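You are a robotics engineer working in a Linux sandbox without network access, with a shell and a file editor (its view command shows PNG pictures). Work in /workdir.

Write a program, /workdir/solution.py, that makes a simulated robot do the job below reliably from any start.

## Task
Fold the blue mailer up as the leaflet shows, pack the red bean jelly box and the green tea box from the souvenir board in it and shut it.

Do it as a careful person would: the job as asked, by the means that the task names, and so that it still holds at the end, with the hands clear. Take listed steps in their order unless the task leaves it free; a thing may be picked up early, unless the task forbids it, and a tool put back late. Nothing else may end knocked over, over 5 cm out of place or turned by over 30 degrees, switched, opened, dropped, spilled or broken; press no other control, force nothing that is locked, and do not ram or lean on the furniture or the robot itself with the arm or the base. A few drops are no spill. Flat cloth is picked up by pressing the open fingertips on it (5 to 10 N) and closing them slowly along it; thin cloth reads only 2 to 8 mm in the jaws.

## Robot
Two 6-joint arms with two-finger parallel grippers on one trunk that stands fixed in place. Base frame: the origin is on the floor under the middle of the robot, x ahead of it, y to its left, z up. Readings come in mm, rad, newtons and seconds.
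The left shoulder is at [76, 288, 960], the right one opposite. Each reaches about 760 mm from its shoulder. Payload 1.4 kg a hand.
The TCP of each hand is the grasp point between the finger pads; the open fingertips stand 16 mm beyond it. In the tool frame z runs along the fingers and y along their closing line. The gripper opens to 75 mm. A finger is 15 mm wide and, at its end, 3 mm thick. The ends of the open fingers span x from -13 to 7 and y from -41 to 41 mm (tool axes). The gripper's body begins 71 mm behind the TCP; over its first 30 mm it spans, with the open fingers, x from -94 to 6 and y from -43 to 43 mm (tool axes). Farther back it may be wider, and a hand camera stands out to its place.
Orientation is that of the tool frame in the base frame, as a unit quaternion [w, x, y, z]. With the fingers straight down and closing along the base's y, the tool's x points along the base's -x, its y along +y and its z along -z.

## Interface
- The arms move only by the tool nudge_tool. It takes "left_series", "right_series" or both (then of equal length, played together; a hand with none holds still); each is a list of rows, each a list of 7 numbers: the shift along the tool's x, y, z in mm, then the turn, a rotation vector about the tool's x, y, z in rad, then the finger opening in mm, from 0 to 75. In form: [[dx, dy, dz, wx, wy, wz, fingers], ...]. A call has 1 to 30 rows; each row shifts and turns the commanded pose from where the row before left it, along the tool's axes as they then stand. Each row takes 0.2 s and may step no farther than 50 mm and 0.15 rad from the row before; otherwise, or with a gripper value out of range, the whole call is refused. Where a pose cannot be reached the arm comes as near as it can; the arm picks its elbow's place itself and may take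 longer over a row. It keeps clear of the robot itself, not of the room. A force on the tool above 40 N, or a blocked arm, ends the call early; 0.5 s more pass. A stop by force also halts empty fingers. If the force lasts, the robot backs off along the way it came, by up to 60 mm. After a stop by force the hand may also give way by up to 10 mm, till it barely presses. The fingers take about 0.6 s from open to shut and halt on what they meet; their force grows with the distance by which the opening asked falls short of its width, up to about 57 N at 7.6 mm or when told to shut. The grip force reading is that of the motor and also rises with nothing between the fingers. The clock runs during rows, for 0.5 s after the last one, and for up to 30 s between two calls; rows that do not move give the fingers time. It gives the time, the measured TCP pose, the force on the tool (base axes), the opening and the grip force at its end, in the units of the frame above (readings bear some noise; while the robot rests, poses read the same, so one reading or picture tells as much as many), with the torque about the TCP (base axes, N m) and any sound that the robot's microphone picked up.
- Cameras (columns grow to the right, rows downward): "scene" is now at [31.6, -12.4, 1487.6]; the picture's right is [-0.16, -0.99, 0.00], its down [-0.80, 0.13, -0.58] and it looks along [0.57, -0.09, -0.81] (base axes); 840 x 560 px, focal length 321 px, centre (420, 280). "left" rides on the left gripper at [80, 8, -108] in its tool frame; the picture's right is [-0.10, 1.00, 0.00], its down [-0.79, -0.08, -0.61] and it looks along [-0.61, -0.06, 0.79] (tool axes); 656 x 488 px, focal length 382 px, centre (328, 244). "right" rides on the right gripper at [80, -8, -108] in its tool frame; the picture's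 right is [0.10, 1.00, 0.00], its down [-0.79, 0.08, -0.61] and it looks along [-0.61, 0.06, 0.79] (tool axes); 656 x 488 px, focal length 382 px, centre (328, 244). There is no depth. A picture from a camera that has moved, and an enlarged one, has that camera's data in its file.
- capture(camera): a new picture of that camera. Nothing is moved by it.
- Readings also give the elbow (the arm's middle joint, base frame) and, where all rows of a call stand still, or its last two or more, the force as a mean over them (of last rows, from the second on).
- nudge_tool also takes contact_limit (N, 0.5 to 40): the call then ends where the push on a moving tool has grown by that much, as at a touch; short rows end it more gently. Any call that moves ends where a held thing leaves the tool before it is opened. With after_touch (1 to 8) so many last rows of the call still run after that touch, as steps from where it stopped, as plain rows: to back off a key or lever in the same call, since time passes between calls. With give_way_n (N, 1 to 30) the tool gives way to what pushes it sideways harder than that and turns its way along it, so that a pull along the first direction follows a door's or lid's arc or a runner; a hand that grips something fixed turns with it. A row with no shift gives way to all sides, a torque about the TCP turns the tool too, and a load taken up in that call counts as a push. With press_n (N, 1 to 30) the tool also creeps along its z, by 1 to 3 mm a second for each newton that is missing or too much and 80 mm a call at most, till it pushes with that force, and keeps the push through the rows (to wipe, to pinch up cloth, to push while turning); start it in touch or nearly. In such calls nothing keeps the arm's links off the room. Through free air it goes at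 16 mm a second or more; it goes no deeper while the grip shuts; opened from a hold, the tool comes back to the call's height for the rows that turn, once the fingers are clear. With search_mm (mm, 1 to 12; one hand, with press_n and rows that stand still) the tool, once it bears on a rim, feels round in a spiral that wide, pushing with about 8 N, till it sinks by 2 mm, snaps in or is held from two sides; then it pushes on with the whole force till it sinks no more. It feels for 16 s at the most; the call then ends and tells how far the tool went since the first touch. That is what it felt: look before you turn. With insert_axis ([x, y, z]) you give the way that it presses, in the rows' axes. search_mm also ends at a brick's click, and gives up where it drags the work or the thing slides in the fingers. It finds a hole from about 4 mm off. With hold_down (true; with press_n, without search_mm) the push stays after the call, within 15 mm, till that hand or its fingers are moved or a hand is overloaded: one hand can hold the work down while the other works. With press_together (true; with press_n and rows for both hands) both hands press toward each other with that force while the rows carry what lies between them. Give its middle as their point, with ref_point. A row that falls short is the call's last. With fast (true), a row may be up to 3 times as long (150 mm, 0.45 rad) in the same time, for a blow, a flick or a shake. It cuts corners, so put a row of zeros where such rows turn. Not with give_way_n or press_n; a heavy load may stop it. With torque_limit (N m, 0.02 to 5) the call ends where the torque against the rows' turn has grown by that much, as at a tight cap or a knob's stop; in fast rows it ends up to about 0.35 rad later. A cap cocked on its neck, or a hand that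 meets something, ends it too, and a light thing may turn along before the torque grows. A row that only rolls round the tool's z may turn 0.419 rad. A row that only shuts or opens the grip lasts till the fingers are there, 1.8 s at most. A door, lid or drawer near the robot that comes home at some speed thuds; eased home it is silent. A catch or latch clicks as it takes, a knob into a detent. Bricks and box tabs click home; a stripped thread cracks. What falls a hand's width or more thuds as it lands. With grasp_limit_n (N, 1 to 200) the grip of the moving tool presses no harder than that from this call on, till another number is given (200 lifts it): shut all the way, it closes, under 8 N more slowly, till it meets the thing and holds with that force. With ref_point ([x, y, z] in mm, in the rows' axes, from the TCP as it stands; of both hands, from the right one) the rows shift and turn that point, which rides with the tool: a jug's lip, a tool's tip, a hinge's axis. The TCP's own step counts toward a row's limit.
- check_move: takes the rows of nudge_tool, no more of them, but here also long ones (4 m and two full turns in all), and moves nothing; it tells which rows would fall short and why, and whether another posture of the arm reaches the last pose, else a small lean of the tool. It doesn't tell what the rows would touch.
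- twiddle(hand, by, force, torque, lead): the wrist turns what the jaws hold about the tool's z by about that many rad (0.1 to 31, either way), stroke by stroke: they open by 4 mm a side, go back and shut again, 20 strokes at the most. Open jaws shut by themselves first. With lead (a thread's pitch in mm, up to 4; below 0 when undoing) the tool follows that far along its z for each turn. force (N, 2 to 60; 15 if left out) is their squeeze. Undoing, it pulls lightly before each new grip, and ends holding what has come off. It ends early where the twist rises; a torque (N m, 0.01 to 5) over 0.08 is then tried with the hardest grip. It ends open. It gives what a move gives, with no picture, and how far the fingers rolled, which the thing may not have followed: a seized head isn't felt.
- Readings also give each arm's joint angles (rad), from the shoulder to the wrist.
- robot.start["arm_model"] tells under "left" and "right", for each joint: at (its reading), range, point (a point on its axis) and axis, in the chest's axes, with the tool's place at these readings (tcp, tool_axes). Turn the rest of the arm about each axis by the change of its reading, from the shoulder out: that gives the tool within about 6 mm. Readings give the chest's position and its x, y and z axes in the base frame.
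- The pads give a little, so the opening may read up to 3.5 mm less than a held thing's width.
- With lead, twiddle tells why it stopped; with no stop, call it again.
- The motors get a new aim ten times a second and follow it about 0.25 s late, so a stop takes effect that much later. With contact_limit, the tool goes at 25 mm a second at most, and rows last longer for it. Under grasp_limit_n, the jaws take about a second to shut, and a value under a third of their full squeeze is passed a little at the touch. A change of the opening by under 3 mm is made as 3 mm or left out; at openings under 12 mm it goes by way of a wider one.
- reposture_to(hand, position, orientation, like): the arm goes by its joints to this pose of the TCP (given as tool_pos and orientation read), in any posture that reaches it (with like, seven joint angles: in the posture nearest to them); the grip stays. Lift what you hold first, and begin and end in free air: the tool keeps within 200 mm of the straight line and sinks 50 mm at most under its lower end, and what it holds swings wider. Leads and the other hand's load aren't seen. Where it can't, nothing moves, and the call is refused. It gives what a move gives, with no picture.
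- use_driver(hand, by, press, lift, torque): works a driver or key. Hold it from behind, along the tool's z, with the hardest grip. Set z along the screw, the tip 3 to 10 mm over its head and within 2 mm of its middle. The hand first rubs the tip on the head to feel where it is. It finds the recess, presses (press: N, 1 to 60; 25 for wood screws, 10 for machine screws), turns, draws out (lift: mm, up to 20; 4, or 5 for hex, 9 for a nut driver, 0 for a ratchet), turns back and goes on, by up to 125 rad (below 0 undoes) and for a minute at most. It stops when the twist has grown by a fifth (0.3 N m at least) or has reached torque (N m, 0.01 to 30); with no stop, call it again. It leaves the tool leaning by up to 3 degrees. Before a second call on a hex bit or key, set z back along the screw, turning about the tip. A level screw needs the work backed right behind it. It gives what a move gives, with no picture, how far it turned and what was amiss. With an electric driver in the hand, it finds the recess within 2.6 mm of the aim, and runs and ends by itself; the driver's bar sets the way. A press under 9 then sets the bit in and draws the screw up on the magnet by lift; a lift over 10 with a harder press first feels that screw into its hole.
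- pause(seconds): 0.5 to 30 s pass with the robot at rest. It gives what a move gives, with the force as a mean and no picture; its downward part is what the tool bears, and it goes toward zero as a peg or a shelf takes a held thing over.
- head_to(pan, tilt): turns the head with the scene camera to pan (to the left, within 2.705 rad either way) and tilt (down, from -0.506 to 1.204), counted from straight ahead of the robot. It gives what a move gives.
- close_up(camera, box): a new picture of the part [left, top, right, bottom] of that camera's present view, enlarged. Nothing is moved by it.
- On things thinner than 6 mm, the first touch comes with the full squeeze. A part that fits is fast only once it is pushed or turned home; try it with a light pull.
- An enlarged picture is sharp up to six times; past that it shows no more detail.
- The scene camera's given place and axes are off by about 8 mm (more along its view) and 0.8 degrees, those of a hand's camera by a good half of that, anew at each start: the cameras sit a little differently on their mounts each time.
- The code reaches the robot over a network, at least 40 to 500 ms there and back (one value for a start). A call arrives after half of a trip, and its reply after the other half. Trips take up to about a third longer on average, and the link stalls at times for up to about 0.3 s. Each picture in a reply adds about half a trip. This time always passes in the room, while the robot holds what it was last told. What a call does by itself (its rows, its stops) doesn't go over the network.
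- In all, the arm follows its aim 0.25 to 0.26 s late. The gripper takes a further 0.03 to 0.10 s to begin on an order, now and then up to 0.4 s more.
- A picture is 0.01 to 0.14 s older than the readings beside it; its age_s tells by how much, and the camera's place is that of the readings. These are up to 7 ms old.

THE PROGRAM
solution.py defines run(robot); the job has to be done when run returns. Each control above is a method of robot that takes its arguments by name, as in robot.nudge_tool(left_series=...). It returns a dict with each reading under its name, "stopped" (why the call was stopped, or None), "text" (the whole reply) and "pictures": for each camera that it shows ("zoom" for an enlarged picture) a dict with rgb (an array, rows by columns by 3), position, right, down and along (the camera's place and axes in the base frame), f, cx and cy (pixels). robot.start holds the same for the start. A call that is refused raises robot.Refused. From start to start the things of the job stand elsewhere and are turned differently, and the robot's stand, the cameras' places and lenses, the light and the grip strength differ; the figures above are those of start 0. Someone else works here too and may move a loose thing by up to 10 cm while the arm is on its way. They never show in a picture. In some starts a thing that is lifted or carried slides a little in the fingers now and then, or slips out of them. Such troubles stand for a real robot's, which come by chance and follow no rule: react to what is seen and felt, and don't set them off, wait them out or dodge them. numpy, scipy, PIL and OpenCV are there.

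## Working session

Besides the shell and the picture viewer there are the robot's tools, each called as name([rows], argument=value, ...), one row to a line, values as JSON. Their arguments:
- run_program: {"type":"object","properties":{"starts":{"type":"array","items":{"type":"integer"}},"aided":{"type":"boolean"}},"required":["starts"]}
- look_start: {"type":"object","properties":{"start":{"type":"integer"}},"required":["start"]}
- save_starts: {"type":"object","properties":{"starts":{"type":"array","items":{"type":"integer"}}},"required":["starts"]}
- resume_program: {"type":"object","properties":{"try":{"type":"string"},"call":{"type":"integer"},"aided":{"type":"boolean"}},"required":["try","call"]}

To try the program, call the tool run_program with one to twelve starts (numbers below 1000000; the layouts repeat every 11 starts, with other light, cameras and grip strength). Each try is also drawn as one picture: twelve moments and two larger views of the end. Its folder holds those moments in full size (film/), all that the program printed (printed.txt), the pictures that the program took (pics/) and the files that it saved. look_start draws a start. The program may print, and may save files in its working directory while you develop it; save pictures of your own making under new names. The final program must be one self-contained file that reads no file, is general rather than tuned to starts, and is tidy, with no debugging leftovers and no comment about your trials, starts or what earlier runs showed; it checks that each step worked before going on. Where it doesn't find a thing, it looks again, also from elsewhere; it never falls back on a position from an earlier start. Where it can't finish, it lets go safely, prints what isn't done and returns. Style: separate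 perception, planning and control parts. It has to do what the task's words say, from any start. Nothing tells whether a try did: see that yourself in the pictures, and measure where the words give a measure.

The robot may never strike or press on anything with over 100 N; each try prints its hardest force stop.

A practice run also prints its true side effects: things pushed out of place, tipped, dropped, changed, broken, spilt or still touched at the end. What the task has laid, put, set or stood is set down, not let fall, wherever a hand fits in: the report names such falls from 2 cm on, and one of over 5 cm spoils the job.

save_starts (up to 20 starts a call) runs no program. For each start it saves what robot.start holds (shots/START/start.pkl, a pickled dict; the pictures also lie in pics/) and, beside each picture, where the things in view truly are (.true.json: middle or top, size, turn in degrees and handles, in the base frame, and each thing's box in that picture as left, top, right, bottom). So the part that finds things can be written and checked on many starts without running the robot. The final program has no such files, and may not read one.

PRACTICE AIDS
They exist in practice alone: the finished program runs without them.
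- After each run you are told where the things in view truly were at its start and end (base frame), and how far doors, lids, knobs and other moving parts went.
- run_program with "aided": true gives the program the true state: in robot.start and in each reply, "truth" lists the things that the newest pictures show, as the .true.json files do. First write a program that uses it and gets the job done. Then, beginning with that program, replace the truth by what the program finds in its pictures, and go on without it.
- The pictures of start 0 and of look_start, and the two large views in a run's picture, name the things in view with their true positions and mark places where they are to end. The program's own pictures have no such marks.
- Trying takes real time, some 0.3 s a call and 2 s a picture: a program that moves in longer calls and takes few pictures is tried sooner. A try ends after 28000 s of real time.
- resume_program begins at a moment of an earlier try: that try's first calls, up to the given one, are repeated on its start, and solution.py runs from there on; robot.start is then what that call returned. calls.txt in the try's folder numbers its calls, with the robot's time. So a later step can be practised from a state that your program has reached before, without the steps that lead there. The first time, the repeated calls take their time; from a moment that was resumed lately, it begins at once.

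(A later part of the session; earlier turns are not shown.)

```bash
cd /workdir && sed -n 1,280p src/70_job.py
```

```text
# ---------------------------------------------------------------------------
# The job
# ---------------------------------------------------------------------------
def cheapest(routes, what):
    best = min(routes, key=lambda route: route.cost, default=Route(math.inf, None, []))
    if not math.isfinite(best.cost):
        raise Trouble("no way was found to " + what)
    return best


class Straddles:
    """The ways to set the jaws across a flap: places along its crease, leans in its plane, and either finger inside."""

    def __init__(self, name, places, leans):
        self.name = name
        self.along, self.lean, self.flip = np.array([(a, b, c) for a in places for b in leans for c in SIDES], float).T
        self.axes = np.array([turn(Z, lean) @ axes_from(-Y, y=Z * flip) for lean, flip in zip(self.lean, self.flip)])
        self.corner = TIP - np.outer(np.sign(self.axes[:, 1, 0].round(3)), X) * FINGER_EDGE
        self.cost = (self.lean / 15) ** 2

    def stop(self, mailer, radius, angle, tool, grip, push=NO_PUSH, inner=0.0, under=0.0):
        """The fingertips' leading corner, `inner` towards the inner finger, lies at a radius and angle from the crease.

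        The tool stands as if it held the flap at the angle `tool`.
        """
        return Stop(mailer.around(self.name, self.along, radius, angle, under),
                    mailer.crease(self.name).R @ turn(X, tool) @ self.axes, mailer.card(without=[self.name]),
                    grip, push, self.corner + np.outer(self.flip, Y) * inner)

    def astride(self, mailer, radius, angle, tool):
        """Two stops that bring the open jaws down over the edge of a flap, which may lie aslant between them."""
        slant = (LENGTH[self.name] - radius) * math.sin(math.radians(tool - angle))
        stop = self.stop(mailer, radius, angle, tool, round(abs(slant)) + 17, NO_PUSH, slant / 2)
        return [stop._replace(at=stop.at + Z * (LENGTH[self.name] - radius + 10)), stop]


def poke(mailer, name, along, angle, radius, under=5.0, force=0.0, shift=NO_PUSH):
    """The stop at which the shut fingertips push a panel, which stands at an angle, square to its face."""
    shape = mailer.bent({name: angle})
    push = shape.crease(name).R @ turn(X, angle) @ Z * force
    shape = shape.loaded(name, shape.around(name, along, radius, angle), push)
    return Stop(shape.around(name, along, radius, angle, under) + shift, ANY_AXES, shape.card(), 0, push, BALL)


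SET = 0.6                   # the share of a bend that a crease keeps when it is held for a while
OVERBEND = 148
UPRIGHT = 88
# How a side wall is rolled: angles of its three creases, the fingertip's radius, the tool's angle, opening and push.
ROLL = np.array([(50, 0, 0, 52, 65, 0, 0), (70, 8, 8, 52, 68, 20, 1), (90, 12, 10, 52, 72, 45, 2), (90, 40, 12, 53, 75, 62, 2),
                 (90, 68, 12, 54, 76, 72, 2), (90, 92, 14, 54, 78, 70, 3), (90, 95, 30, 55, 82, 61, 4), (90, 95, 48, 56, 86, 49, 5),
                 (90, 95, 62, 57, 90, 35, 5)])
PLACES = {"front": (-60, -30, 30, 60), "tuck": (-40, 0, 40), "inner": (-35, 0, 35), "wing": (0,), "fear": (0,), "bear": (0, 10, 18)}


Good = namedtuple("Good", "name frame size")         # the frame is under its middle, x along it


class Job:
    def __init__(self, body, mailer):
        self.body, self.mailer = body, mailer
        self.room = Room(mailer.frame.p[2])
        self.hands = Hands(body, self.room)

    def clear(self):
        for hand in HANDS:
            self.hands.park(hand, self.mailer)

    def let_go(self):
        for hand in HANDS:
            self.body.relax(hand)
            self.body.move({hand: [Aim(grip=min(75, self.body.opening(hand) + 16))]}, wait=1, grasp_limit_n=200)
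            self.hands.leave(hand, self.mailer)

    def held_routes(self, stops, cost, hands=HANDS):
        return [self.room.held_route(self.body.arms[hand], stops, cost) for hand in hands]

    def prise_routes(self, m, name, top=42):
        ways = Straddles(name, PLACES[name.rstrip("LR")], range(-36, 37, 12))
        grip = min(75, LENGTH[name] + 10)
        push = -Z * (20 if name.startswith("inner") else 27) - m.crease(name).R[:, 1] * 4
        stops = [ways.stop(m, -7, 0, 87.5, grip, -Z * 2, grip / 2 + 1.5, -CARD / 2)]
        stops += [ways.stop(m, -7, 0, 90 + roll, grip - 7, push, grip / 2 - 1, -CARD / 2) for roll in (-2.5, 7, 16, 28, top)]
        return self.held_routes(stops, 2 * ways.cost)

    def prise(self, name, top=42):
        """Raises a flat panel: one fingertip presses beside the crease, the other takes the edge, and the hand rolls."""
        m, body = self.mailer, self.body
        _, hand, aims, _ = cheapest(self.prise_routes(m, name, top), "raise the " + name)
        self.hands.reach(hand, aims[0], m, exactly=True)
        body.move({hand: [Aim(push=aims[1].push * Z), aims[1]]}, wait=1, grasp_limit_n=12)
        body.move({hand: [Aim(grip=0)]}, wait=2)
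        snug = max(body.opening(hand), LENGTH[name]) - 5.5
        self.mark("grip", hand, name)
        body.move({hand: [aim._replace(grip=grip) for aim, grip in zip(aims[2:], (0, 0, snug, snug))]}, step=22)
        self.mark("roll", hand, name)
        last = body.drives[hand].pose
        body.move({hand: [Aim(last, 75, NO_PUSH), Aim(last.shifted(Z * 5 - last.R[:, 2] * 10))]}, step=8, grasp_limit_n=200)
        self.mailer = m.bent({name: top * 0.45})
        self.hands.leave(hand, self.mailer)

    def crease_routes(self, m, name, top):
        ways = Straddles(name, PLACES[name.rstrip("LR")], range(-36, 37, 12))
        now, r = m.angles[name], LENGTH[name] - (11 if top > 160 else 16)
        routes = []
        for first, turned in sorted({(max(now, a), b) for a in (40, 52, 64) for b in (130, 118)}):
            stops = ways.astride(m, r, now, first)
            stops += [ways.stop(m, r, angle, angle, 0, -Z * 3) for angle in np.linspace(first, turned, 6)]
            last = 105 if top > 160 else turned
            stops += [ways.stop(m, r, turned + (top - turned) * a, turned + (last - turned) * b, 0, -Z * push, inner)
                      for a, b, push, inner in ((0.3, 0, 4, -1), (0.65, 0.3, 5, -3), (1, 1, 7, -4))]
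            stops += [ways.stop(m, r, top, last, 20, NO_PUSH, -10, under) for under in (10, 75)]
            routes += self.held_routes(stops, ways.cost + (first - now) ** 2 / 400 + (130 - turned) / 4)
        return routes

    def crease(self, name, top):
        """Takes a raised flap by its edge, folds it right over and presses it down to an angle."""
        m, body = self.mailer, self.body
        _, hand, aims, _ = cheapest(self.crease_routes(m, name, top), "fold the " + name)
        self.take(hand, aims)
        self.mark("pinch", hand, name)
        body.move({hand: aims[3:8]}, step=20)
        self.mark("turned", hand, name)
        body.move({hand: aims[8:11]}, step=15, wait=1, grasp_limit_n=8)
        self.overbend(hand, name, -Z, 1.5) if name == "front" else body.pause(8)
        self.mark("press", hand, name)
        body.move({hand: aims[11:]}, step=10, grasp_limit_n=200)
        self.mailer = m.bent({name: SET * (top - 6)})
        self.hands.leave(hand, self.mailer)

    def take(self, hand, aims, squeeze=200):
        """Pinches a flap: over it, astride it, and with it in line with the fingers."""
        body = self.body
        self.hands.reach(hand, aims[0], self.mailer)
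        body.settle(hand)
        body.move({hand: [aims[1]]}, step=10, grasp_limit_n=squeeze)
        body.move({hand: [Aim(grip=aims[1].grip - 15 if aims[1].grip > 26 else 0)]}, wait=1)
        body.move({hand: [aims[2]]}, step=10, wait=1)

    def shift_routes(self, m, name, goal):
        ways = Straddles(name, PLACES[name.rstrip("LR")], range(-45, 46, 15))
        now, r = m.angles[name], LENGTH[name] - 22
        routes = []
        for first, last in sorted({(max(now, a), max(now, b)) for a in (42, 65) for b in (42, 65, 88)}):
            rest = max(now, rest_angle(max(first, last)))
            stops = ways.astride(m, r, now, first)
            stops += [ways.stop(m.moved(m.frame.towards(goal, share)), r, angle, angle, 0, -Z * 2)
                      for share, angle in np.linspace((0, first), (1, last), 7)]
            stops += ways.astride(m.moved(goal), r, rest, last)[::-1]
            routes += self.held_routes(stops, ways.cost / 2 + (first + last) / 30)
        return routes

    def shift(self, goal):
        """Slides the mailer by a raised flap to another place, or as much of the way as one hold allows."""
        m = self.mailer
        handles = [name for name in ("front", "innerL", "innerR", "wingL", "wingR", "tuck") if m.angles[name] > 14
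                   and m.crease(name).R[2, 2] > 0.99]
        for share in (1, 0.65, 0.35):
            end = m.frame.towards(goal, share)
            routes = [route._replace(cost=route.cost + np.linalg.norm(PANELS[name].hinge) / 40)
                      for name in handles for route in self.shift_routes(m, name, end)]
            if any(math.isfinite(route.cost) for route in routes):
                break
        _, hand, aims, _ = cheapest(routes, "move the mailer")
        self.take(hand, aims)
        self.mark("taken", hand)
        self.body.move({hand: aims[3:-2]}, step=20)
        self.mark("there", hand)
        self.body.move({hand: [aims[-2]._replace(grip=aims[-2].grip - 12), *aims[-2:]]}, step=10)
        self.mailer = m.moved(end)
        self.hands.leave(hand, self.mailer)
        return share == 1

    def lift_routes(self, m):
        ways = Straddles("tuck", PLACES["tuck"], range(-45, 46, 15))
        back, lid, tuck = (m.angles[name] for name in ("back", "lid", "tuck"))
        routes = []
        for first, top in ((a, b) for a in (45, 70) for b in (135, 125, 115)):
            stops = ways.astride(m, 36, tuck, max(tuck, first - back - lid))
            for angle, tool in np.linspace((back, max(back + lid + tuck, first)), (top, top - 10), 8):
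                shape = m.bent({"back": angle, "lid": lid if angle == back else 0})
                stops.append(ways.stop(shape, 36, tool - angle - shape.angles["lid"], tool - angle - shape.angles["lid"], 0,
                                       shape.panels["lid"].R[:, 1] * 6 * (angle > back)))
            stops += [ways.stop(m.bent({"back": angle}), 36, -10, -10, 0) for angle in (0.85 * top, 0.7 * top)]
            stops += ways.astride(m.bent({"back": SET * top, "lid": 0}), 36, 3, -5)[::-1]
            routes += [self.with_holder(m, route, stops, [(x, y, -y / 30) for x in (-60, 0, 60) for y in (-40, -20)], 15)
                       for route in self.held_routes(stops, ways.cost / 2 + np.abs(ways.along) / 20 + (first - 45) / 15 + (135 - top) / 5)]
        return routes

    def lift_lid(self):
        """Takes the lid by its raised tuck flap and draws it up, taut, so that the back wall rises with it."""
        m, body = self.mailer, self.body
        hand, aims = self.hold_for(self.lift_routes(m), "lift the lid")
        self.take(hand, aims)
        self.mark("taken", hand, "back")
        body.move({hand: aims[3:6]}, step=12)
        self.mark("half", hand, "back")
        body.move({hand: aims[6:-4]}, step=12)
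        self.mark("up", hand, "back")
        body.move({hand: [Aim(push=NO_PUSH)]})
        body.pause(8)
        self.mark("held", hand, "back")
        body.move({hand: aims[-4:]}, step=15)
        self.end(hand, {"back": 66, "tuck": 5})

    def back_routes(self, m):
        now, routes = m.angles["back"], []
        for x in (-55, 0, 55):
            places = [(now, 115, 30), (now, 115, 12)] + [(a, r, 5, 2.5) for a, r in zip(np.linspace(now + 5, 130, 4), (115, 115, 110, 90))]
            places += [(OVERBEND, 55, 5, 4), (120, 80, 8), (100, 100, 8), (88, 120, 16)]
            spots = [(side * far, -30, 1 + abs(side * far - x) / 40) for side in SIDES for far in (115, 148)]
            routes += self.poke_routes(m, [poke(m, "back", x, *place) for place in places], spots, 15)
        return routes

    def overbend(self, hand, name, way, under):
        """Presses a wall, whose ears by now bear on the side panels, just so far over and keeps it there for a while."""
        body, force, held = self.body, 8, 0
        while held < 5:
            body.move({hand: [Aim(push=way * force)]}, wait=5)
            _, y, z = self.mailer.crease(name).local(body.pose(hand)(body.drives[hand].at))
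            lack = OVERBEND - math.degrees(math.atan2(z, y) + under / math.hypot(y, z))
            self.mark("%.0f N %.0f" % (force, OVERBEND - lack), hand, name)
            held += lack < 2.5 or force == 19 or held > 0
            force = min(19, force + np.clip(lack - 1, -4, 2.5))

    def fold_back(self):
        """A fingertip pushes the back wall over from behind, so far that it springs back no more than to upright."""
        m, body = self.mailer, self.body
        hand, aims = self.begin(self.back_routes(m), "fold the back wall")
        body.follow(hand, aims[1:2], within=4)
        body.move({hand: aims[2:-3]}, step=15)
        self.overbend(hand, "back", unit(unit(aims[-4].push) - Z), 4)
        body.move({hand: aims[-3:]}, step=15)
        self.end(hand, {"back": SET * OVERBEND})

    def true_routes(self, m, name):
        now, routes = m.angles[name], []
        for x in (-70, 70):
            for r in (52, 100)[:1 + (name == "back")]:
                places = [(now, r, 25), (now, r, 10), ((now + 92) / 2, r, 5, 1), (92, r, 4, 330 / r), (88, r, 8), (85, r, 16)]
                routes += self.poke_routes(m, [poke(m, name, x, *place) for place in places], [(x, 0, 0) for x in (-50, 0, 50)], 15)
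        return routes

    def true_up(self, name):
        """Pushes a wall that has sagged until its ears stand on the floor."""
        m, body = self.mailer, self.body
        hand, aims = self.begin(self.true_routes(m, name), "set the %s wall upright" % name)
        body.follow(hand, aims[1:3], within=3)
        body.move({hand: aims[3:4]}, step=8)
        self.mark("push", hand, name)
        body.pause(8)
        self.mark("held", hand, name)
        body.move({hand: aims[4:]}, step=4)
        self.end(hand, {name: UPRIGHT})

    def with_holder(self, m, route, stops, spots, force=12):
        """Adds the other hand, pressing on one of the spots (x, y, cost), to a route."""
        if not math.isfinite(route.cost):
            return route
        solid, card = arm_solid(self.body.arms[route.hand], route.aims), swept(stops)
        holds = [self.room.press(self.body.arms[OTHER[route.hand]], m.frame([x, y, 73 if abs(x) == 90 else CARD + 4]), force, card, solid) for x, y, _ in spots]
        costs = [hold.cost + spot[2] for hold, spot in zip(holds, spots)]
        return route._replace(cost=route.cost + min(costs), hold=holds[np.argmin(costs)].aims)

    def poke_routes(self, m, stops, spots, force=12):
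        return [self.with_holder(m, self.room.route(arm, stops), stops, spots, force) for arm in self.body.arms.values()]

    def hold_for(self, routes, what):
        """Chooses the cheapest route and holds the mailer for it; returns the working hand and its aims."""
        _, hand, aims, hold = cheapest(routes, what)
        if len(hold) == 1:
            self.hands.reach(OTHER[hand], hold[0], self.mailer, exactly=True)
        else:
            self.take(OTHER[hand], hold)
            self.body.move({OTHER[hand]: hold[3:4]})
            self.mailer = self.mailer.bent({"front": UPRIGHT})
        self.parting = hold[4:]
        drift = self.body.miss(OTHER[hand]) * (X + Y)
        self.mailer = self.mailer.moved(self.mailer.frame.shifted(drift))
        self.mark("drift %s" % self.mailer.frame.p)
        return hand, [aim._replace(pose=aim.pose.shifted(drift)) for aim in aims]
```

```bash
cd /workdir && sed -n 281,540p src/70_job.py
```

```text
    def begin(self, routes, what):
        hand, aims = self.hold_for(routes, what)
        self.hands.reach(hand, aims[0], self.mailer)
        self.body.settle(hand)
        return hand, aims

    def end(self, hand, angles):
        self.mailer = mailer = self.mailer.bent(angles)
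        self.hands.leave(hand, mailer)
        if self.parting:
            self.body.relax(OTHER[hand])
            self.body.move({OTHER[hand]: [Aim(grip=self.parting[0].grip), Aim(), *self.parting]}, step=10)
        self.hands.leave(OTHER[hand], mailer)

    def sweep_routes(self, m, name, to, rest):
        now, r = m.angles[name], LENGTH[name] - 10
        way, up = np.sign(to - now), np.sign(m.crease(name).R[2, 0])
        stops = [poke(m, name, -14 * up, now, radius, way * 14) for radius in (r + 25, r)]
        stops += [poke(m, name, up * np.interp(angle, (0, 90), (-13, -6)), angle, r, way * 5, way * strength(name) / r)
                  for angle in np.linspace(now + way * 8, to, 2 + int(abs(to - now) / 25))]
        stops += [poke(m, name, 0, angle, r, way * under) for angle, under in (((to + rest) / 2, 8), (rest, 18))]
        return self.poke_routes(m, stops, [(-PANELS[name].outward[0] * x, 0, x / 100) for x in (0, 30, 60)], 15)

    def sweep(self, name, to, rest):
        """A fingertip sweeps an ear or a wing round, past the angle at which it is to rest."""
        m, body = self.mailer, self.body
        hand, aims = self.begin(self.sweep_routes(m, name, to, rest), "fold the flap " + name)
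        for aim in aims[1:-2]:
            body.follow(hand, [aim], within=4)
            self.mark("s", hand, name)
        body.pause(8)
        body.move({hand: aims[-2:]}, step=10)
        self.end(hand, {name: rest})

    def raise_routes(self, m, side):
        outer, routes = "outer" + SUFFIX[side], []
        for y in (-35,):
            along = -y * side
            stops = [poke(m, outer, along, 16, radius, radius * math.tan(math.radians(16)) - 8) for radius in (150, 114)]
            stops += [poke(m, outer, along, angle, 120, 5, 1) for angle in (16, 35, 55, 75, 95)]
            stops += [poke(m, outer, along, angle, 120, under) for angle, under in ((75, 8), (52, 16))]
            routes += [self.with_front_held(m, self.room.route(arm, stops), stops, side, 22) for arm in self.body.arms.values()]
        return routes

    def raise_side(self, side):
        """One hand tips the mailer up by its front wall, so that a fingertip of the other gets under a side wall to raise it."""
        m, body = self.mailer, self.body
        hand, aims = self.hold_for(self.raise_routes(m, side), "raise a side wall")
        self.hands.reach(hand, aims[0], self.mailer)
        body.settle(hand)
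        down = body.drives[OTHER[hand]].pose
        body.move({OTHER[hand]: [Aim(push=NO_PUSH), Aim(down.shifted(m.frame.R @ [0, 4, 30]))]}, step=8)
        body.settle(OTHER[hand], 3)
        self.mark("lifted", hand, "outer" + SUFFIX[side], pic=True)
        body.follow(hand, aims[1:2])
        body.move({hand: aims[2:3], OTHER[hand]: [Aim(down), Aim(push=-Z * 8)]}, step=6)
        self.mark("under", hand, "outer" + SUFFIX[side])
        body.move({hand: aims[3:-2]}, step=12)
        self.mark("up", hand, "outer" + SUFFIX[side])
        body.pause(8)
        body.move({hand: aims[-2:]}, step=12)
        self.end(hand, {"outer" + SUFFIX[side]: 50})

    def side_routes(self, m, side):
        outer, top, inner = (part + SUFFIX[side] for part in ("outer", "top", "inner"))
        ways = Straddles(inner, (-25, -12, 0, 12, 25), range(-48, 49, 8))
        now = [m.angles[name] for name in (outer, top, inner)]

        def stop(wall, strip, flap, radius, tool, grip, force=0, under=2):
            shape = m.bent({outer: wall, top: strip, "front": UPRIGHT})
            push = (shape.crease(inner).R @ turn(X, flap) @ Z if flap < 30 else -Z) * force
            return ways.stop(shape, radius, flap, tool - wall - strip, grip, push, grip / 2 + 1, under)

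        totals = ROLL[:, :3].sum(1)
        tool, grip = (np.interp(sum(now), totals, ROLL[:, k]) for k in (4, 5))
        stops = [stop(*now, 52, tool, grip * (sum(now) < 90), under=under) for under in (30, 12)]
        stops += [stop(*row) for row in ROLL[totals > sum(now) + 15]]
        stops += [stop(90, 90, 90, radius, 90, 30, under=10) for radius in (56, -20)]
        routes = self.held_routes(stops, ways.cost / 4 + np.abs(ways.along) / 25)
        if m.angles["outer" + SUFFIX[-side]] > 80:
            return [self.with_holder(m, route, stops, [(-side * x, y, 0) for x in (30, 55, 90) for y in (-25, 0)]) for route in routes]
        return [self.with_front_held(m, route, stops) for route in routes]

    def with_front_held(self, m, route, stops, side=0, lift=0):
        """Adds the other hand, holding the front wall upright and down, to a route."""
        if not math.isfinite(route.cost):
            return route
        ways = Straddles("front", (-side * 25, -side * 45) if side else (-65, -45, -25, 25, 45, 65), range(-60, 61, 10))
        now = m.angles["front"]
        points = swept(stops).points
        card = Card(points[m.frame.local(points)[:, 1] > -50], {})
        holds = ways.astride(m, 35, now, 85) + [ways.stop(m, 35, UPRIGHT, 85, 0),
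                                                ways.stop(m, 35, UPRIGHT, UPRIGHT, 0, -Z * 12 * (not lift))._replace(card=card)]
        holds += ways.astride(m, 35, max(now, 55), 85)[::-1]
        hold = self.room.held_route(self.body.arms[OTHER[route.hand]], holds, ways.cost / 8 + np.abs(ways.along) / 20,
                                    arm_solid(self.body.arms[route.hand], route.aims))
        return route._replace(cost=route.cost + hold.cost, hold=hold.aims)

    def roll_side(self, side):
        """Rolls a raised side wall over the ears and squeezes its tabs home."""
        m, body = self.mailer, self.body
        hand, aims = self.begin(self.side_routes(m, side), "roll a side wall")
        for aim in aims[1:-2]:
            body.follow(hand, [aim], within=4)
            self.mark("r", hand, "inner" + SUFFIX[side])
        body.clicked = False
        low = aims[-2].pose.shifted(-Z * 7)
        for attempt in range(3):
            if attempt:
                body.relax(hand)
                body.move({hand: [Aim(grip=30), aims[-3]._replace(push=-Z * 4 * attempt)]}, wait=1, grasp_limit_n=200)
            body.move({hand: [Aim(low, 10, -Z * 4), Aim(grip=0)]}, step=8, wait=2)
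            self.mark("sq", hand, "inner" + SUFFIX[side])
            if not body.clicked and body.opening(hand) < 11:
                body.move({hand: [Aim(), Aim(), Aim(push=-Z * 20)]}, wait=5, grasp_limit_n=7)
                self.mark("top", hand, "inner" + SUFFIX[side])
            if body.clicked:
                break
        body.relax(hand)
        body.move({hand: [Aim(grip=30), aims[-2], aims[-1]]}, step=15, grasp_limit_n=200)
        self.end(hand, {part + SUFFIX[side]: 90 for part in ("outer", "top", "inner")} | {"front": UPRIGHT})

    def wing_routes(self, m, name, to=162):
        now, r = m.angles[name], LENGTH[name] - 10
        low = -16 * np.sign(m.crease(name).R[2, 0])
        stops = [poke(m, name, low, now, radius, 14) for radius in (r + 25, r)]
        stops += [poke(m, name, low, angle, r, 5, 1.8) for angle in np.linspace(now + 8, to, 2 + int((to - now) / 25))]
        stops += [poke(m, name, low, angle, r, under) for angle, under in ((0.8 * to, 8), (SET * to, 18))]
        return [self.with_front_held(m, self.room.route(arm, stops), stops) for arm in self.body.arms.values()]

    def fold_wing(self, name):
        m, body = self.mailer, self.body
        hand, aims = self.begin(self.wing_routes(m, name), "fold the flap " + name)
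        for aim in aims[1:-2]:
            body.follow(hand, [aim], within=4)
            self.mark("s", hand, name)
        body.pause(8)
        body.move({hand: aims[-2:]}, step=10)
        self.end(hand, {name: 96})

    def pack_routes(self, m, good, x):
        holds = [(along, lean, flip, end) for along in (-12, 0, 12) for lean in range(-48, 49, 6) for flip in SIDES for end in SIDES]
        along, lean, _, _ = np.array(holds, float).T
        axes = np.array([turn(Y, lean) @ axes_from(-Z, x=X * flip) for _, lean, flip, _ in holds])
        corner = TIP - np.outer(np.sign(axes[:, 2, 0].round(3)), X) * FINGER_EDGE
        there = np.array([m.frame.R @ turn(Z, 90 * end) for *_, end in holds])
        width = good.size[1]

        def stop(foot, R, height, grip):
            return Stop(foot + along[:, None] * R[..., 0] + Z * (5 + height), R @ axes, m.card(), grip, NO_PUSH, corner)

        stops = [stop(good.frame.p, good.frame.R, height, grip) for height, grip in ((45, 75), (0, 75), (30, width))]
        stops += [stop(m.frame([x, 4, CARD]), there, height, width + wider) for height, wider in ((90, 0), (30, 0), (0, 0), (0, 9), (80, 9))]
        return [Room(self.room.table).held_route(arm, stops, (lean / 30) ** 2 + np.abs(along) / 10) for arm in self.body.arms.values()]

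    def pack(self, good, x):
        """Takes a box gently by its sides and sets it down in the mailer."""
        m, body = self.mailer, self.body
        _, hand, aims, _ = cheapest(self.pack_routes(m, good, x), "pack the " + good.name)
        self.hands.travel(hand, aims[0].pose, 75, m)
        body.settle(hand)
        body.follow(hand, aims[1:2], within=2)
        body.move({hand: [Aim(grip=good.size[1] + 14)]})
        body.move({hand: [Aim(grip=0)]}, wait=9, grasp_limit_n=6)
        self.mark("gripped", hand)
        body.move({hand: [Aim(aims[2].pose), Aim(aims[2].pose.shifted(Z * 30))]}, step=12)
        self.hands.travel(hand, aims[3].pose, 0, m)
        body.settle(hand)
        body.follow(hand, [Aim(aims[4].pose)], within=2)
        self.mark("over", hand)
        body.move({hand: [Aim(aims[5].pose), Aim(push=-Z * 3)]}, step=6)
        self.mark("down", hand)
        body.move({hand: [aims[6], Aim(), Aim(), aims[7]]}, step=10, grasp_limit_n=200)
        self.mark("off", hand, pic=True)
        self.hands.leave(hand, m)

    def with_rim_held(self, m, stops, cost, side):
        return [self.with_holder(m, route, stops, [(side * 90, y, abs(y) / 20) for y in (20, 0, -20)], 13)
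                for route in self.held_routes(stops, cost)]

    def bend_routes(self, m):
        lid, tuck, routes = m.angles["lid"], m.angles["tuck"], []
        for side, tool in ((side, tool) for side in SIDES for tool in (55, 42)):
            ways = Straddles("tuck", (side * 10, side * 30), range(-45, 46, 15))
            stops = ways.astride(m, 38, tuck, tuck)
            stops += [ways.stop(m.bent({"lid": a}), 38, b, b, 0) for a, b in [*np.linspace((lid, tuck), (tool - 103, 103), 4), (tool - 56, 56)]]
            for ahead, bend, force, under in ((0, 58, 0, 4), (13, 70, 3, 2), (19, 85, 4, 2), (24, 100, 4, 2), (28, 112, 4, 2), (15, 66, 0, 10)):
                shape = m.bent({"lid": tool - 58 + ahead, "tuck": bend})
                stops.append(ways.stop(shape, 38, bend, 58 - ahead, 28, shape.panels["tuck"].R[:, 2] * force, -14, under))
            stops += [stops[-1]._replace(at=stops[-1].at + Z * 30)]
            routes += self.with_rim_held(m, stops, ways.cost / 4 + (55 - tool) / 8, side)
        return routes

    def bend_tuck(self):
        """The jaws turn the tuck flap as far as the wrist allows, then open and push its edge on round."""
        body = self.body
        hand, aims = self.hold_for(self.bend_routes(self.mailer), "bend the tuck flap")
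        self.take(hand, aims)
        body.move({hand: aims[3:6]}, step=15)
        self.mark("bent", hand, "tuck")
        body.pause(6)
        body.move({hand: aims[6:8]}, step=15, wait=1)
        self.mark("open", hand, "tuck")
        for aim in aims[8:12]:
            body.move({hand: [aim]}, step=8)
            self.mark("v", hand, "tuck")
        body.settle(hand, 3, 2)
        body.pause(4)
        body.move({hand: aims[12:]}, step=10)
        self.end(hand, {"lid": 14, "tuck": 65})

    def tuck_routes(self, m):
        lid, tuck, routes = m.angles["lid"], m.angles["tuck"], []
        for side, least in ((side, least) for side in SIDES for least in (-20, -8)):
            ways = Straddles("tuck", (side * 20, side * 40), range(-45, 46, 15))

            def stop(lid, tuck, slack, force=0, under=2):
                shape = m.bent({"lid": lid, "tuck": tuck})
                _, y, z = turn(X, tuck) @ Y * 35 + Y * 36
                grip = min(75, math.hypot(y, z) + slack)
                return ways.stop(shape, 35, tuck, max(least - lid, math.degrees(math.atan2(z, y)) - 90), grip, shape.panels["tuck"].R[:, 2] * force, grip / 2, under)

            first = stop(lid, tuck, 16, 0, 6)
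            stops = [first._replace(at=first.at + Z * 25), first]
            stops += [stop(a, b, 8, 3) for a, b in np.linspace((lid, tuck), (45, 112), 4)[1:]]
            stops += [stop(57, 112, 6, 3), stop(71, 110, 6, 3), stop(68, 106, 14)]
            stops += [stops[-1]._replace(at=stops[-1].at + Z * 35)]
            routes += self.with_rim_held(m, stops, ways.cost / 2 + (20 + least) / 10, side)
        return routes

    def tuck_in(self):
        """The jaws, astride the lid's front edge, squeeze the tuck flap in and lead it down behind the front wall."""
        body = self.body
        hand, aims = self.begin(self.tuck_routes(self.mailer), "tuck the lid in")
        for aim in aims[1:-2]:
            body.follow(hand, [aim], within=2.5)
            self.mark("s", hand, "tuck")
        self.mark("in", hand, "tuck", pic=True)
        body.move({hand: aims[-2:]}, step=8)
        self.end(hand, {"lid": 68, "tuck": 104})

    def shut_routes(self, m):
        stops = [poke(m, "lid", 0, m.angles["lid"], 90, under) for under in (25, 10)]
        stops += [poke(m.bent({"tuck": 90}), "lid", 0, 90, 90, under) for under in (5, 30)]
        return [self.room.route(arm, stops) for arm in self.body.arms.values()]

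    def shut(self):
        """Presses the lid home."""
        body = self.body
        _, hand, aims, _ = cheapest(self.shut_routes(self.mailer), "shut the lid")
        self.hands.reach(hand, aims[0], self.mailer)
        body.settle(hand)
        body.move({hand: [aims[1], aims[2]._replace(push=-Z * 4), Aim(push=-Z * 12)]}, step=6, wait=3)
        self.mark("home", hand, "lid", pic=True)
        body.pause(8)
        body.move({hand: [Aim(push=NO_PUSH), aims[3]]}, step=8)
        self.mailer = self.mailer.bent({"lid": 90, "tuck": 90})
        self.hands.leave(hand, self.mailer)
```

```bash
cd /workdir && cat src/40_vision.py src/65_eyes.py dev/dbg.py dev/calx.py dev/ops.py dev/tail.py dev/mk.sh; cat dev/e35.py
```

```text
# ---------------------------------------------------------------------------
# Perception
# ---------------------------------------------------------------------------
class Picture:
    def __init__(self, shot):
        self.rgb = cv2.GaussianBlur(shot["rgb"].astype(np.float32), (0, 0), 0.8)
        axes = Rotation.from_matrix(np.column_stack([shot["right"], shot["down"], shot["along"]])).as_matrix()
        self.camera = Frame(shot["position"], axes)
        self.f = shot["f"]
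        self.centre = np.array([shot["cx"], shot["cy"]]) - 0.5
        self.hidden = np.zeros(self.rgb.shape[:2], np.uint8)

    def project(self, points, camera=None):
        d = (camera or self.camera).local(points)
        return self.centre + self.f * d[..., :2] / np.maximum(d[..., 2:], 1)

    def shows(self, uv):
        h, w = self.hidden.shape
        within = (uv[..., 0] > 1) & (uv[..., 0] < w - 2) & (uv[..., 1] > 1) & (uv[..., 1] < h - 2)
        return within & (sample(self.hidden, uv) == 0)

    def hide(self, hulls, grow):
        mask = np.zeros_like(self.hidden)
        for hull in hulls:
            if self.camera.local(hull)[:, 2].max() > 1:
                cv2.fillConvexPoly(mask, cv2.convexHull(self.project(hull).round().astype(np.int32)), 255)
        self.hidden |= cv2.dilate(mask, np.ones((2 * grow + 1, 2 * grow + 1), np.uint8))


def sample(image, uv):
    flat = uv.reshape(len(uv), -1, 2).astype(np.float32)
    values = cv2.remap(image, flat, None, cv2.INTER_LINEAR, borderMode=cv2.BORDER_REPLICATE)
    return values.reshape(uv.shape[:-1] + image.shape[2:])


def blueness(rgb):
    return (rgb[..., 2] - rgb[..., 0]) / (rgb[..., 2] + rgb[..., 0] + 20)


def find_edges(picture, uv, normals, reach, level):
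    """How far along each normal (pixels) the blue card ends, and where such an end was found."""
    s = np.arange(-reach - 4, reach + 2.01, 0.5)
    lines = uv[:, None] + normals[:, None] * s[None, :, None]
    rgb, seen = sample(picture.rgb, lines), picture.shows(lines)
    blue, total = rgb[..., 2] - rgb[..., 0], rgb[..., 2] + rgb[..., 0] + 20
    step = blue[:, 6:-6] - blue[:, 10:-2]
    drop = step / total[:, :-12]
    good = (blue[:, :-12] / total[:, :-12] > level - 0.12) & seen[:, :-12] & seen[:, 12:] & seen[:, 8:-4] & (drop > 0.04)
    good[:, 1:-1] &= (step[:, 1:-1] >= step[:, :-2]) & (step[:, 1:-1] >= step[:, 2:])
    good[:, [0, -1]] = False
    s = s[8:-4]
    best = np.clip(np.argmax(good * np.minimum(drop, 0.12) * (1 - 0.6 * np.abs(s) / reach), 1), 1, len(s) - 2)
    rows = np.arange(len(best))
    a, b, c = step[rows, best - 1], step[rows, best], step[rows, best + 1]
    return s[best] + 0.25 * np.clip((a - c) / np.minimum(a - 2 * b + c, -1e-6), -2, 2), good[rows, best]


def nudged(camera, x):
    """The camera shifted by x[:3] and turned by x[3:] / 300 about a point as far ahead as its fingertips."""
    return camera.turned(from_rotvec(x[3:] / 300), camera([0, 0, 130])).shifted(x[:3])


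def nudge_between(a, b):
    return np.r_[b([0, 0, 130]) - a([0, 0, 130]), 300 * to_rotvec(b.R @ a.R.T)]


def register_blank(picture, camera, reaches, spread):
    """Fits the camera's frame (given in the mailer's) to the flat blank's outline.

    Returns that frame, the information matrix of the fit and the share of the visible outline that was found.
    """
    edges = EDGES[EDGES[:, 5] == 0]
    points = np.c_[edges[:, 1:3], np.full(len(edges), CARD)]
    outward = np.c_[edges[:, 3:5], np.zeros(len(edges))]
    grid = picture.project([(x, y, CARD) for x in range(-80, 81, 10) for y in range(-110, 220, 10)], camera)
    grid = grid[picture.shows(grid)]
    if len(grid) < 20:
        return camera, np.zeros((6, 6)), 0
    level = np.median(blueness(sample(picture.rgb, grid)))
    prior = np.diag(1 / np.repeat(spread, 3) ** 2)
    x = np.zeros(6)
    for reach in reaches:
        now = nudged(camera, x)
        uv = picture.project(points, now)
        along = picture.project(points + np.cross(Z, outward), now) - uv
        normals = along[:, ::-1] * [-1, 1] / (np.linalg.norm(along, axis=1, keepdims=True) + 1e-9)
        normals *= np.sign(((picture.project(points + outward, now) - uv) * normals).sum(1, keepdims=True))
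        offset, found = find_edges(picture, uv, normals, reach, level)
        visible = picture.shows(uv) & (now.local(points)[:, 2] > 30)
        found &= now.local(points)[:, 2] > 30
        target = (uv + normals * offset[:, None])[found]

        def misfit(x):
            return ((picture.project(points[found], nudged(camera, x)) - target) * normals[found]).sum(1)

        for _ in range(3):
            r = misfit(x)
            J = np.array([(misfit(x + 0.1 * d) - r) / 0.1 for d in np.eye(6)]).T
            weight = (1 + (4 * r / reach) ** 2) ** -1.5 / (3 * (reach / 4) ** 2)
            information = J.T @ (J * weight[:, None])
            x -= np.linalg.solve(information + prior, J.T @ (weight * r) + prior @ x)
    return nudged(camera, x), information, (np.abs(r) < 1.5).sum() / max(visible.sum(), 40)


Sighting = namedtuple("Sighting", "hand q give mount camera information")


def gauss_newton(misfit, x, rounds):
    for _ in range(rounds):
        r = misfit(x)
        J = np.array([(misfit(x + 0.01 * d) - r) / 0.01 for d in np.eye(len(x))]).T
        x = x - np.linalg.solve(J.T @ J, J.T @ r)
    return x


def calibrate(arms, sightings, guess, spread):
    """Finds both arms' errors and the blank's frame from hand pictures of the blank; returns that frame."""
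    count = len(Arm.ERROR_SPREAD)
    weights = [np.linalg.cholesky(np.linalg.inv(np.linalg.inv(s.information + 1e-4 * np.eye(6)) + 0.3 * np.eye(6))).T
               for s in sightings]

    def apply(u):
        for k, arm in enumerate(arms.values()):
            arm.set_errors(u[4 + k * count:4 + (k + 1) * count] * Arm.ERROR_SPREAD)
        return Frame(guess.p + u[:3] * spread[:3], turn(Z, u[3] * spread[3]) @ guess.R)

    def misfit(u):
        into_blank = apply(u).inverse()
        parts = [w @ nudge_between(s.camera, into_blank @ arms[s.hand].true_camera(s.q, s.give, s.mount))
                 for s, w in zip(sightings, weights)]
        return np.concatenate([r / (1 + r @ r / 40) ** 0.25 for r in parts] + [u])

    start = np.concatenate([np.zeros(4)] + [arm.errors / Arm.ERROR_SPREAD for arm in arms.values()])
    return apply(gauss_newton(misfit, start, 3))


class Eyes:
    """Takes pictures, each with its camera where it truly stands and the robot's own parts masked."""

    def __init__(self, body):
        self.body = body

    def hand_picture(self, hand):
        body = self.body
        picture = Picture(body.note(body.robot.capture(camera=hand))["pictures"][hand])
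        w, x, y, z = body.reply[hand + "_orientation"]
        read = Frame(body.reply[hand + "_tool_pos"], Rotation.from_quat([x, y, z, w]).as_matrix())
        picture.mount = read.inverse() @ picture.camera
        picture.camera = body.arms[hand].true_camera(body.joints(hand), body.give(hand), picture.mount)
        picture.hide([body.pose(hand)(hull) for hull in hand_hulls(body.opening(hand))[:9]], 10)
        return picture


def survey_poses(arm, room, mailer, solid, count=10):
    """Postures, as unlike as can be, in which a hand's camera sees the flat blank."""
    rng = np.random.default_rng(1)
    R = ANY_AXES[rng.integers(len(ANY_AXES), size=40000)]
    p = mailer.frame(rng.uniform([-220, -150, 70], [220, 170, 180], (len(R), 3)))
    eye, gaze = p + R @ [80, 0, -108], R @ [-0.35, 0, 0.93]
    seen = mailer.frame.local(eye + gaze * (room.table - eye[:, 2:]) / np.minimum(gaze[:, 2:], -0.01))
    good = (gaze[:, 2] < -0.5) & (np.abs(seen[:, 0]) < 120) & (np.abs(seen[:, 1] - 20) < 90)
    q, cost = room.strain(arm, p[good], R[good], 75, mailer.card(), solid, 45)
    q = q[(cost < 1.5) & (q[:, 2] < 2.45)]
    if len(q) < count:
        raise Trouble("the %s hand cannot look at the mailer" % arm.hand)
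    chosen = [q[np.argmin(np.linalg.norm(q[:, 4:], axis=1))]]
    while len(chosen) < count:
        chosen.append(q[np.argmax(np.linalg.norm((q[:, None] - chosen) * [2, 2, 2, 1, 1, 0.6], axis=2).min(1))])
    tour = [chosen.pop(0)]
    while chosen:
        tour.append(chosen.pop(int(np.argmin(np.abs(np.array(chosen) - tour[-1]).max(1)))))
    return [arm.true_pose(q) for q in tour]


def survey(eyes, hands, mailer, spread):
    """Calibrates both arms on the flat blank; returns the blank as the arms find it."""
    body, guess, sightings = eyes.body, mailer.frame, []
    for hand in sorted(HANDS, key=lambda hand: np.linalg.norm(body.arms[hand].foot - guess.p)):
        for pose in survey_poses(body.arms[hand], hands.room, mailer, hands.solid(hand)):
            if body.arms[hand].solve(pose)[1] < 0.07:
                continue
            hands.travel(hand, pose, 75, mailer)
            picture = eyes.hand_picture(hand)
            camera, information, share = register_blank(picture, mailer.frame.inverse() @ picture.camera,
                                                        (50, 40, 30, 20, 12, 8, 5, 3, 3), np.array([8.0, 15]))
            if share > 0.5:
                sightings.append(Sighting(hand, body.joints(hand), body.give(hand), picture.mount, camera, information))
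                mailer = Mailer(calibrate(body.arms, sightings, guess, spread))
        if sum(sighting.hand == hand for sighting in sightings) < 4:
            raise Trouble("the %s hand's camera did not find the mailer" % hand)
        hands.park(hand, mailer)
    return mailer


# ---- dev helpers
import pickle, sys, os
np.set_printoptions(precision=1, suppress=True, linewidth=200)
TRUTH={}; FRESH=[]; LOG=[]
_note=Body.note
def _n(self,r):
    if r.get('truth'):
        FRESH[:]=[t['name'].replace('blue mailer ','') for t in r['truth']]
        for n,t in zip(FRESH,r['truth']): TRUTH[n]=t
    if 'left_joint angles' in r:
        LOG.append(({h:(d.q.copy(),d.command.copy(),np.array(d.push)) for h,d in self.drives.items()},{k:v for k,v in r.items() if k not in('pictures','text','truth')}))
    return _note(self,r)
Body.note=_n
SHORT={'front wall':'front','back wall':'back','lid':'lid','tuck flap':'tuck'}
for w,s in (('left','L'),('right','R')):
    SHORT.update({w+' front ear':'fear'+s,w+' back ear':'bear'+s,w+' outer wall':'outer'+s,w+' wall top':'top'+s,w+' inner wall':'inner'+s,w+' lid wing':'wing'+s})
def true_M():
    t=TRUTH['blue mailer']; return Frame(np.array(t['centre'])-[0,0,1.5],turn(Z,t['yaw']))
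def angles(tag=''):
    t=TRUTH['blue mailer']
    print(tag,' '.join(f"{SHORT[n]}={TRUTH[n]['now']:.0f}" for n in sorted(FRESH) if n in SHORT and abs(TRUTH[n]['now'])>0.5),'| M',t['centre'],t['yaw'],t.get('tilt'))
def show(b,tag,M,*hs,at=(0,0,16)):
    for h in hs:
        P=b.pose(h); D=b.drives[h].pose
        print(f"{tag} {h[0]} tip={M.local(P(at))} err={M.local(P(at))-M.local(D(at))} r={np.degrees(to_rotvec(P.R@D.R.T))@M.R} F={np.array(b.reply[h+'_force'])@M.R} g={b.opening(h)}")
def cap(b,cam): return b.note(b.robot.capture(camera=cam))['pictures'][cam]
def snap(b,P,half=150,cam='scene'):
    if cam!='scene' or not hasattr(b,'sc'): b.sc=cap(b,cam)
    c=b.sc; D=np.asarray(P)-np.array(c['position']); z=D@np.array(c['along']); u=c['cx']+c['f']*(D@np.array(c['right']))/z; v=c['cy']+c['f']*(D@np.array(c['down']))/z
    h=c['f']*half/z; H,Wd=c['rgb'].shape[:2]
    return b.note(b.robot.close_up(camera=cam,box=[int(x) for x in (max(0,u-h*Wd/H),max(0,v-h),min(Wd,u+h*Wd/H),min(H,v+h))]))['pictures']['zoom']
def which_start(): return int(os.getcwd().rsplit('start',1)[1].split('_')[0])
import types
class Counted:
    def __init__(s,robot,n=0): s._r=robot; s.n=n; s.start=robot.start; s.Refused=robot.Refused
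    def __getattr__(s,k):
        f=getattr(s._r,k)
        def g(**kw):
            s.n+=1; r=f(**kw); snd=[f"{a}:{v}" for a,v in r.items() if 'sound' in a or 'heard' in a]
            if snd: print('  SOUND',s.n,snd)
            return r
        return g
def _mod():
    m=types.ModuleType(__name__); m.__dict__.update(globals()); sys.modules['<run_path>']=m
def truth_mailer():
    M=true_M(); t=TRUTH['blue mailer']
    A=[(SHORT[n],TRUTH[n]) for n in FRESH if n in SHORT and PANELS[SHORT[n]].parent=='floor']
    if len(A)>1:
        a=np.array([PANELS[n].hinge for n,_ in A]+[(0,0)]); w=np.array([p['pivot'][:2] for _,p in A]+[t['centre'][:2]])
        za=(a-a.mean(0))@[1,1j]; zw=(w-w.mean(0))@[1,1j]; R=turn(Z,np.degrees(np.angle((zw*za.conj()).sum())))
        M=Frame([*(w.mean(0)-R[:2,:2]@a.mean(0)),M.p[2]],R)
    return Mailer(M,{SHORT[n]:TRUTH[n]['now'] for n in TRUTH if n in SHORT})
LAST={}
def state(tag,extra='',full=False):
    t=TRUTH['blue mailer']; now={SHORT[n]:TRUTH[n]['now'] for n in FRESH if n in SHORT}
    now.update(x=t['centre'][0],y=t['centre'][1],yaw=t['yaw'],tilt=t.get('tilt',0))
    ch={k:v for k,v in now.items() if abs(v-(0 if full else LAST.get(k,0)))>1.4}; LAST.update(ch)
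    print(tag,extra,' '.join(f"{k}={v:.0f}" for k,v in sorted(ch.items())))
def _mark(self,tag,hand=None,name=None,pic=False):
    b=self.body; seen=set()
    for c in ([hand] if hand else [])+['scene']:
        if c=='scene' and any(SHORT.get(n)==name for n in seen) and not pic: break
        snap(b,self.mailer.frame([0,0,60]),190) if c=='scene' and pic else cap(b,c); seen|=set(FRESH)
    FRESH[:]=seen
    state(tag,f"[{self.mailer.frame.local(b.pose(hand)(TIP))} g{b.opening(hand):.0f}/{b.reply[hand+'_grasp_force']:.0f}]" if hand else '')
Job.mark=_mark
def _look(self):
    self.clear(); pic=snap(self.body,self.mailer.frame([0,20,70]),215); z=self.mailer.frame.p[2]; m=truth_mailer(); keep(pic,m,self.mailer,self.body.robot.n); m.frame.p[2]=z; self.mailer=m.moved(m.frame); state('LOOK',full=True)
Job.look=_look
def checkpoint(job,tag):
    _mod(); r=job.body.robot; job.body.robot=None; job.body.reply={k:v for k,v in job.body.reply.items() if k!='pictures'}; job.body.__dict__.pop('sc',0)
    pickle.dump((job,r.n,TRUTH),open(f'ck_{tag}.pkl','wb')); job.body.robot=r; print('CK',tag,r.n)
def resume(robot,run,tag):
    import glob
    _mod(); job,n,T=pickle.load(open(glob.glob(f'/workdir/runs/{run}*/ck_{tag}.pkl')[0],'rb')); TRUTH.update(T); job.body.robot=Counted(robot,n); return job
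def at(job,x,y,yaw): return Frame([x,y,job.room.table],turn(Z,yaw))
def begin(robot):
    b=Body(Counted(robot)); b.note(robot.start); M=true_M(); job=Job(b,Mailer(M)); f=f'/workdir/dev/cal_{which_start()}.pkl'
    job.room.things=truth_things()
    if os.path.exists(f):
        for h,e in pickle.load(open(f,'rb')).items(): b.arms[h].set_errors(e)
    b.note(b.robot.head_to(pan=math.atan2(M.p[1],M.p[0]),tilt=1.05))
    b.move({h:[Aim(b.drives[h].pose.shifted(Z*10))] for h in HANDS}); job.look()
    if not os.path.exists(f):
        survey(Eyes(b),job.hands,job.mailer,np.array([.5,.5,.5,.3])); pickle.dump({h:a.errors for h,a in b.arms.items()},open(os.path.basename(f),'wb')); checkpoint(job,'cal')
    return job
def truth_things():
    G=[TRUTH[n] for n in ('red bean jelly box','green tea box')]; c=np.mean([g['centre'] for g in G],0)-Z*10
    board=Frame(c,turn(Z,G[0]['yaw']))([(x,y,0) for x in np.linspace(-70,70,11) for y in np.linspace(-102,102,15)])
    return np.vstack([balls(np.array(g['centre'])+np.outer([-25,0,25],turn(Z,g['yaw'])@X),20) for g in G]+[balls(board,-2)])
def resume_end(robot,run,ck,tag,n):
    import glob
    job=resume(robot,ck,tag); job.body.robot.n=n; D,r=pickle.load(open(glob.glob(f'/workdir/runs/{run}*/log.pkl')[0],'rb'))[-1]; job.body.reply=r
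    for h,d in job.body.drives.items(): d.anchor(r); d.q,d.command=D[h][:2]
    return job
def true_good(n):
    t=TRUTH[{'j':'red bean jelly box','t':'green tea box'}[n]]; return Good(t['name'],Frame(np.array(t['centre'])-Z*t['size'][2]/2,turn(Z,t['yaw'])),t['size'])

def keep(pic,m,guess,n):
    pickle.dump(dict(pic=pic,true=(m.frame.p.copy(),m.frame.R,m.angles),guess=(guess.frame.p,guess.frame.R,guess.angles),fresh=list(FRESH)),open(f'look_{n:04d}.pkl','wb'))
def up(job,n):
    for _ in range(5):
        if job.mailer.angles[n]<14: do(job,'prise',n)
def go(job,*p):
    for _ in range(3):
        done=job.shift(at(job,*p)); job.look()
        if done: break
def do(job,f,*a):
    try: getattr(job,f)(*a)
    except Trouble as e: print('TROUBLE',f,a,str(e)[:110]); job.let_go()
    job.look()
def quiet(job,f,*a):
    Job.mark=lambda *a,**k:None
    f(job,*a); Job.mark=_mark

_run=run
def run(robot):
    import traceback
    try: _run(robot)
    except Exception as e:
        print('EXC',repr(e)[:300],[(f.name,f.lineno) for f in traceback.extract_tb(e.__traceback__)][1:])

    pickle.dump(LOG,open('log.pkl','wb'))
#!/bin/bash
cd /workdir; cat src/[1-9]*.py dev/dbg.py dev/calx.py dev/ops.py "$@" dev/tail.py > solution.py; python -m py_compile solution.py
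def run(robot):
    job=resume(robot,'075','w')
    do(job,'bend_tuck')
    assert job.mailer.angles['tuck']>50
    do(job,'tuck_in'); checkpoint(job,'u')
    assert job.mailer.angles['tuck']>90 or job.mailer.angles['lid']>58
    do(job,'shut')
    job.body.pause(20); job.look()
```

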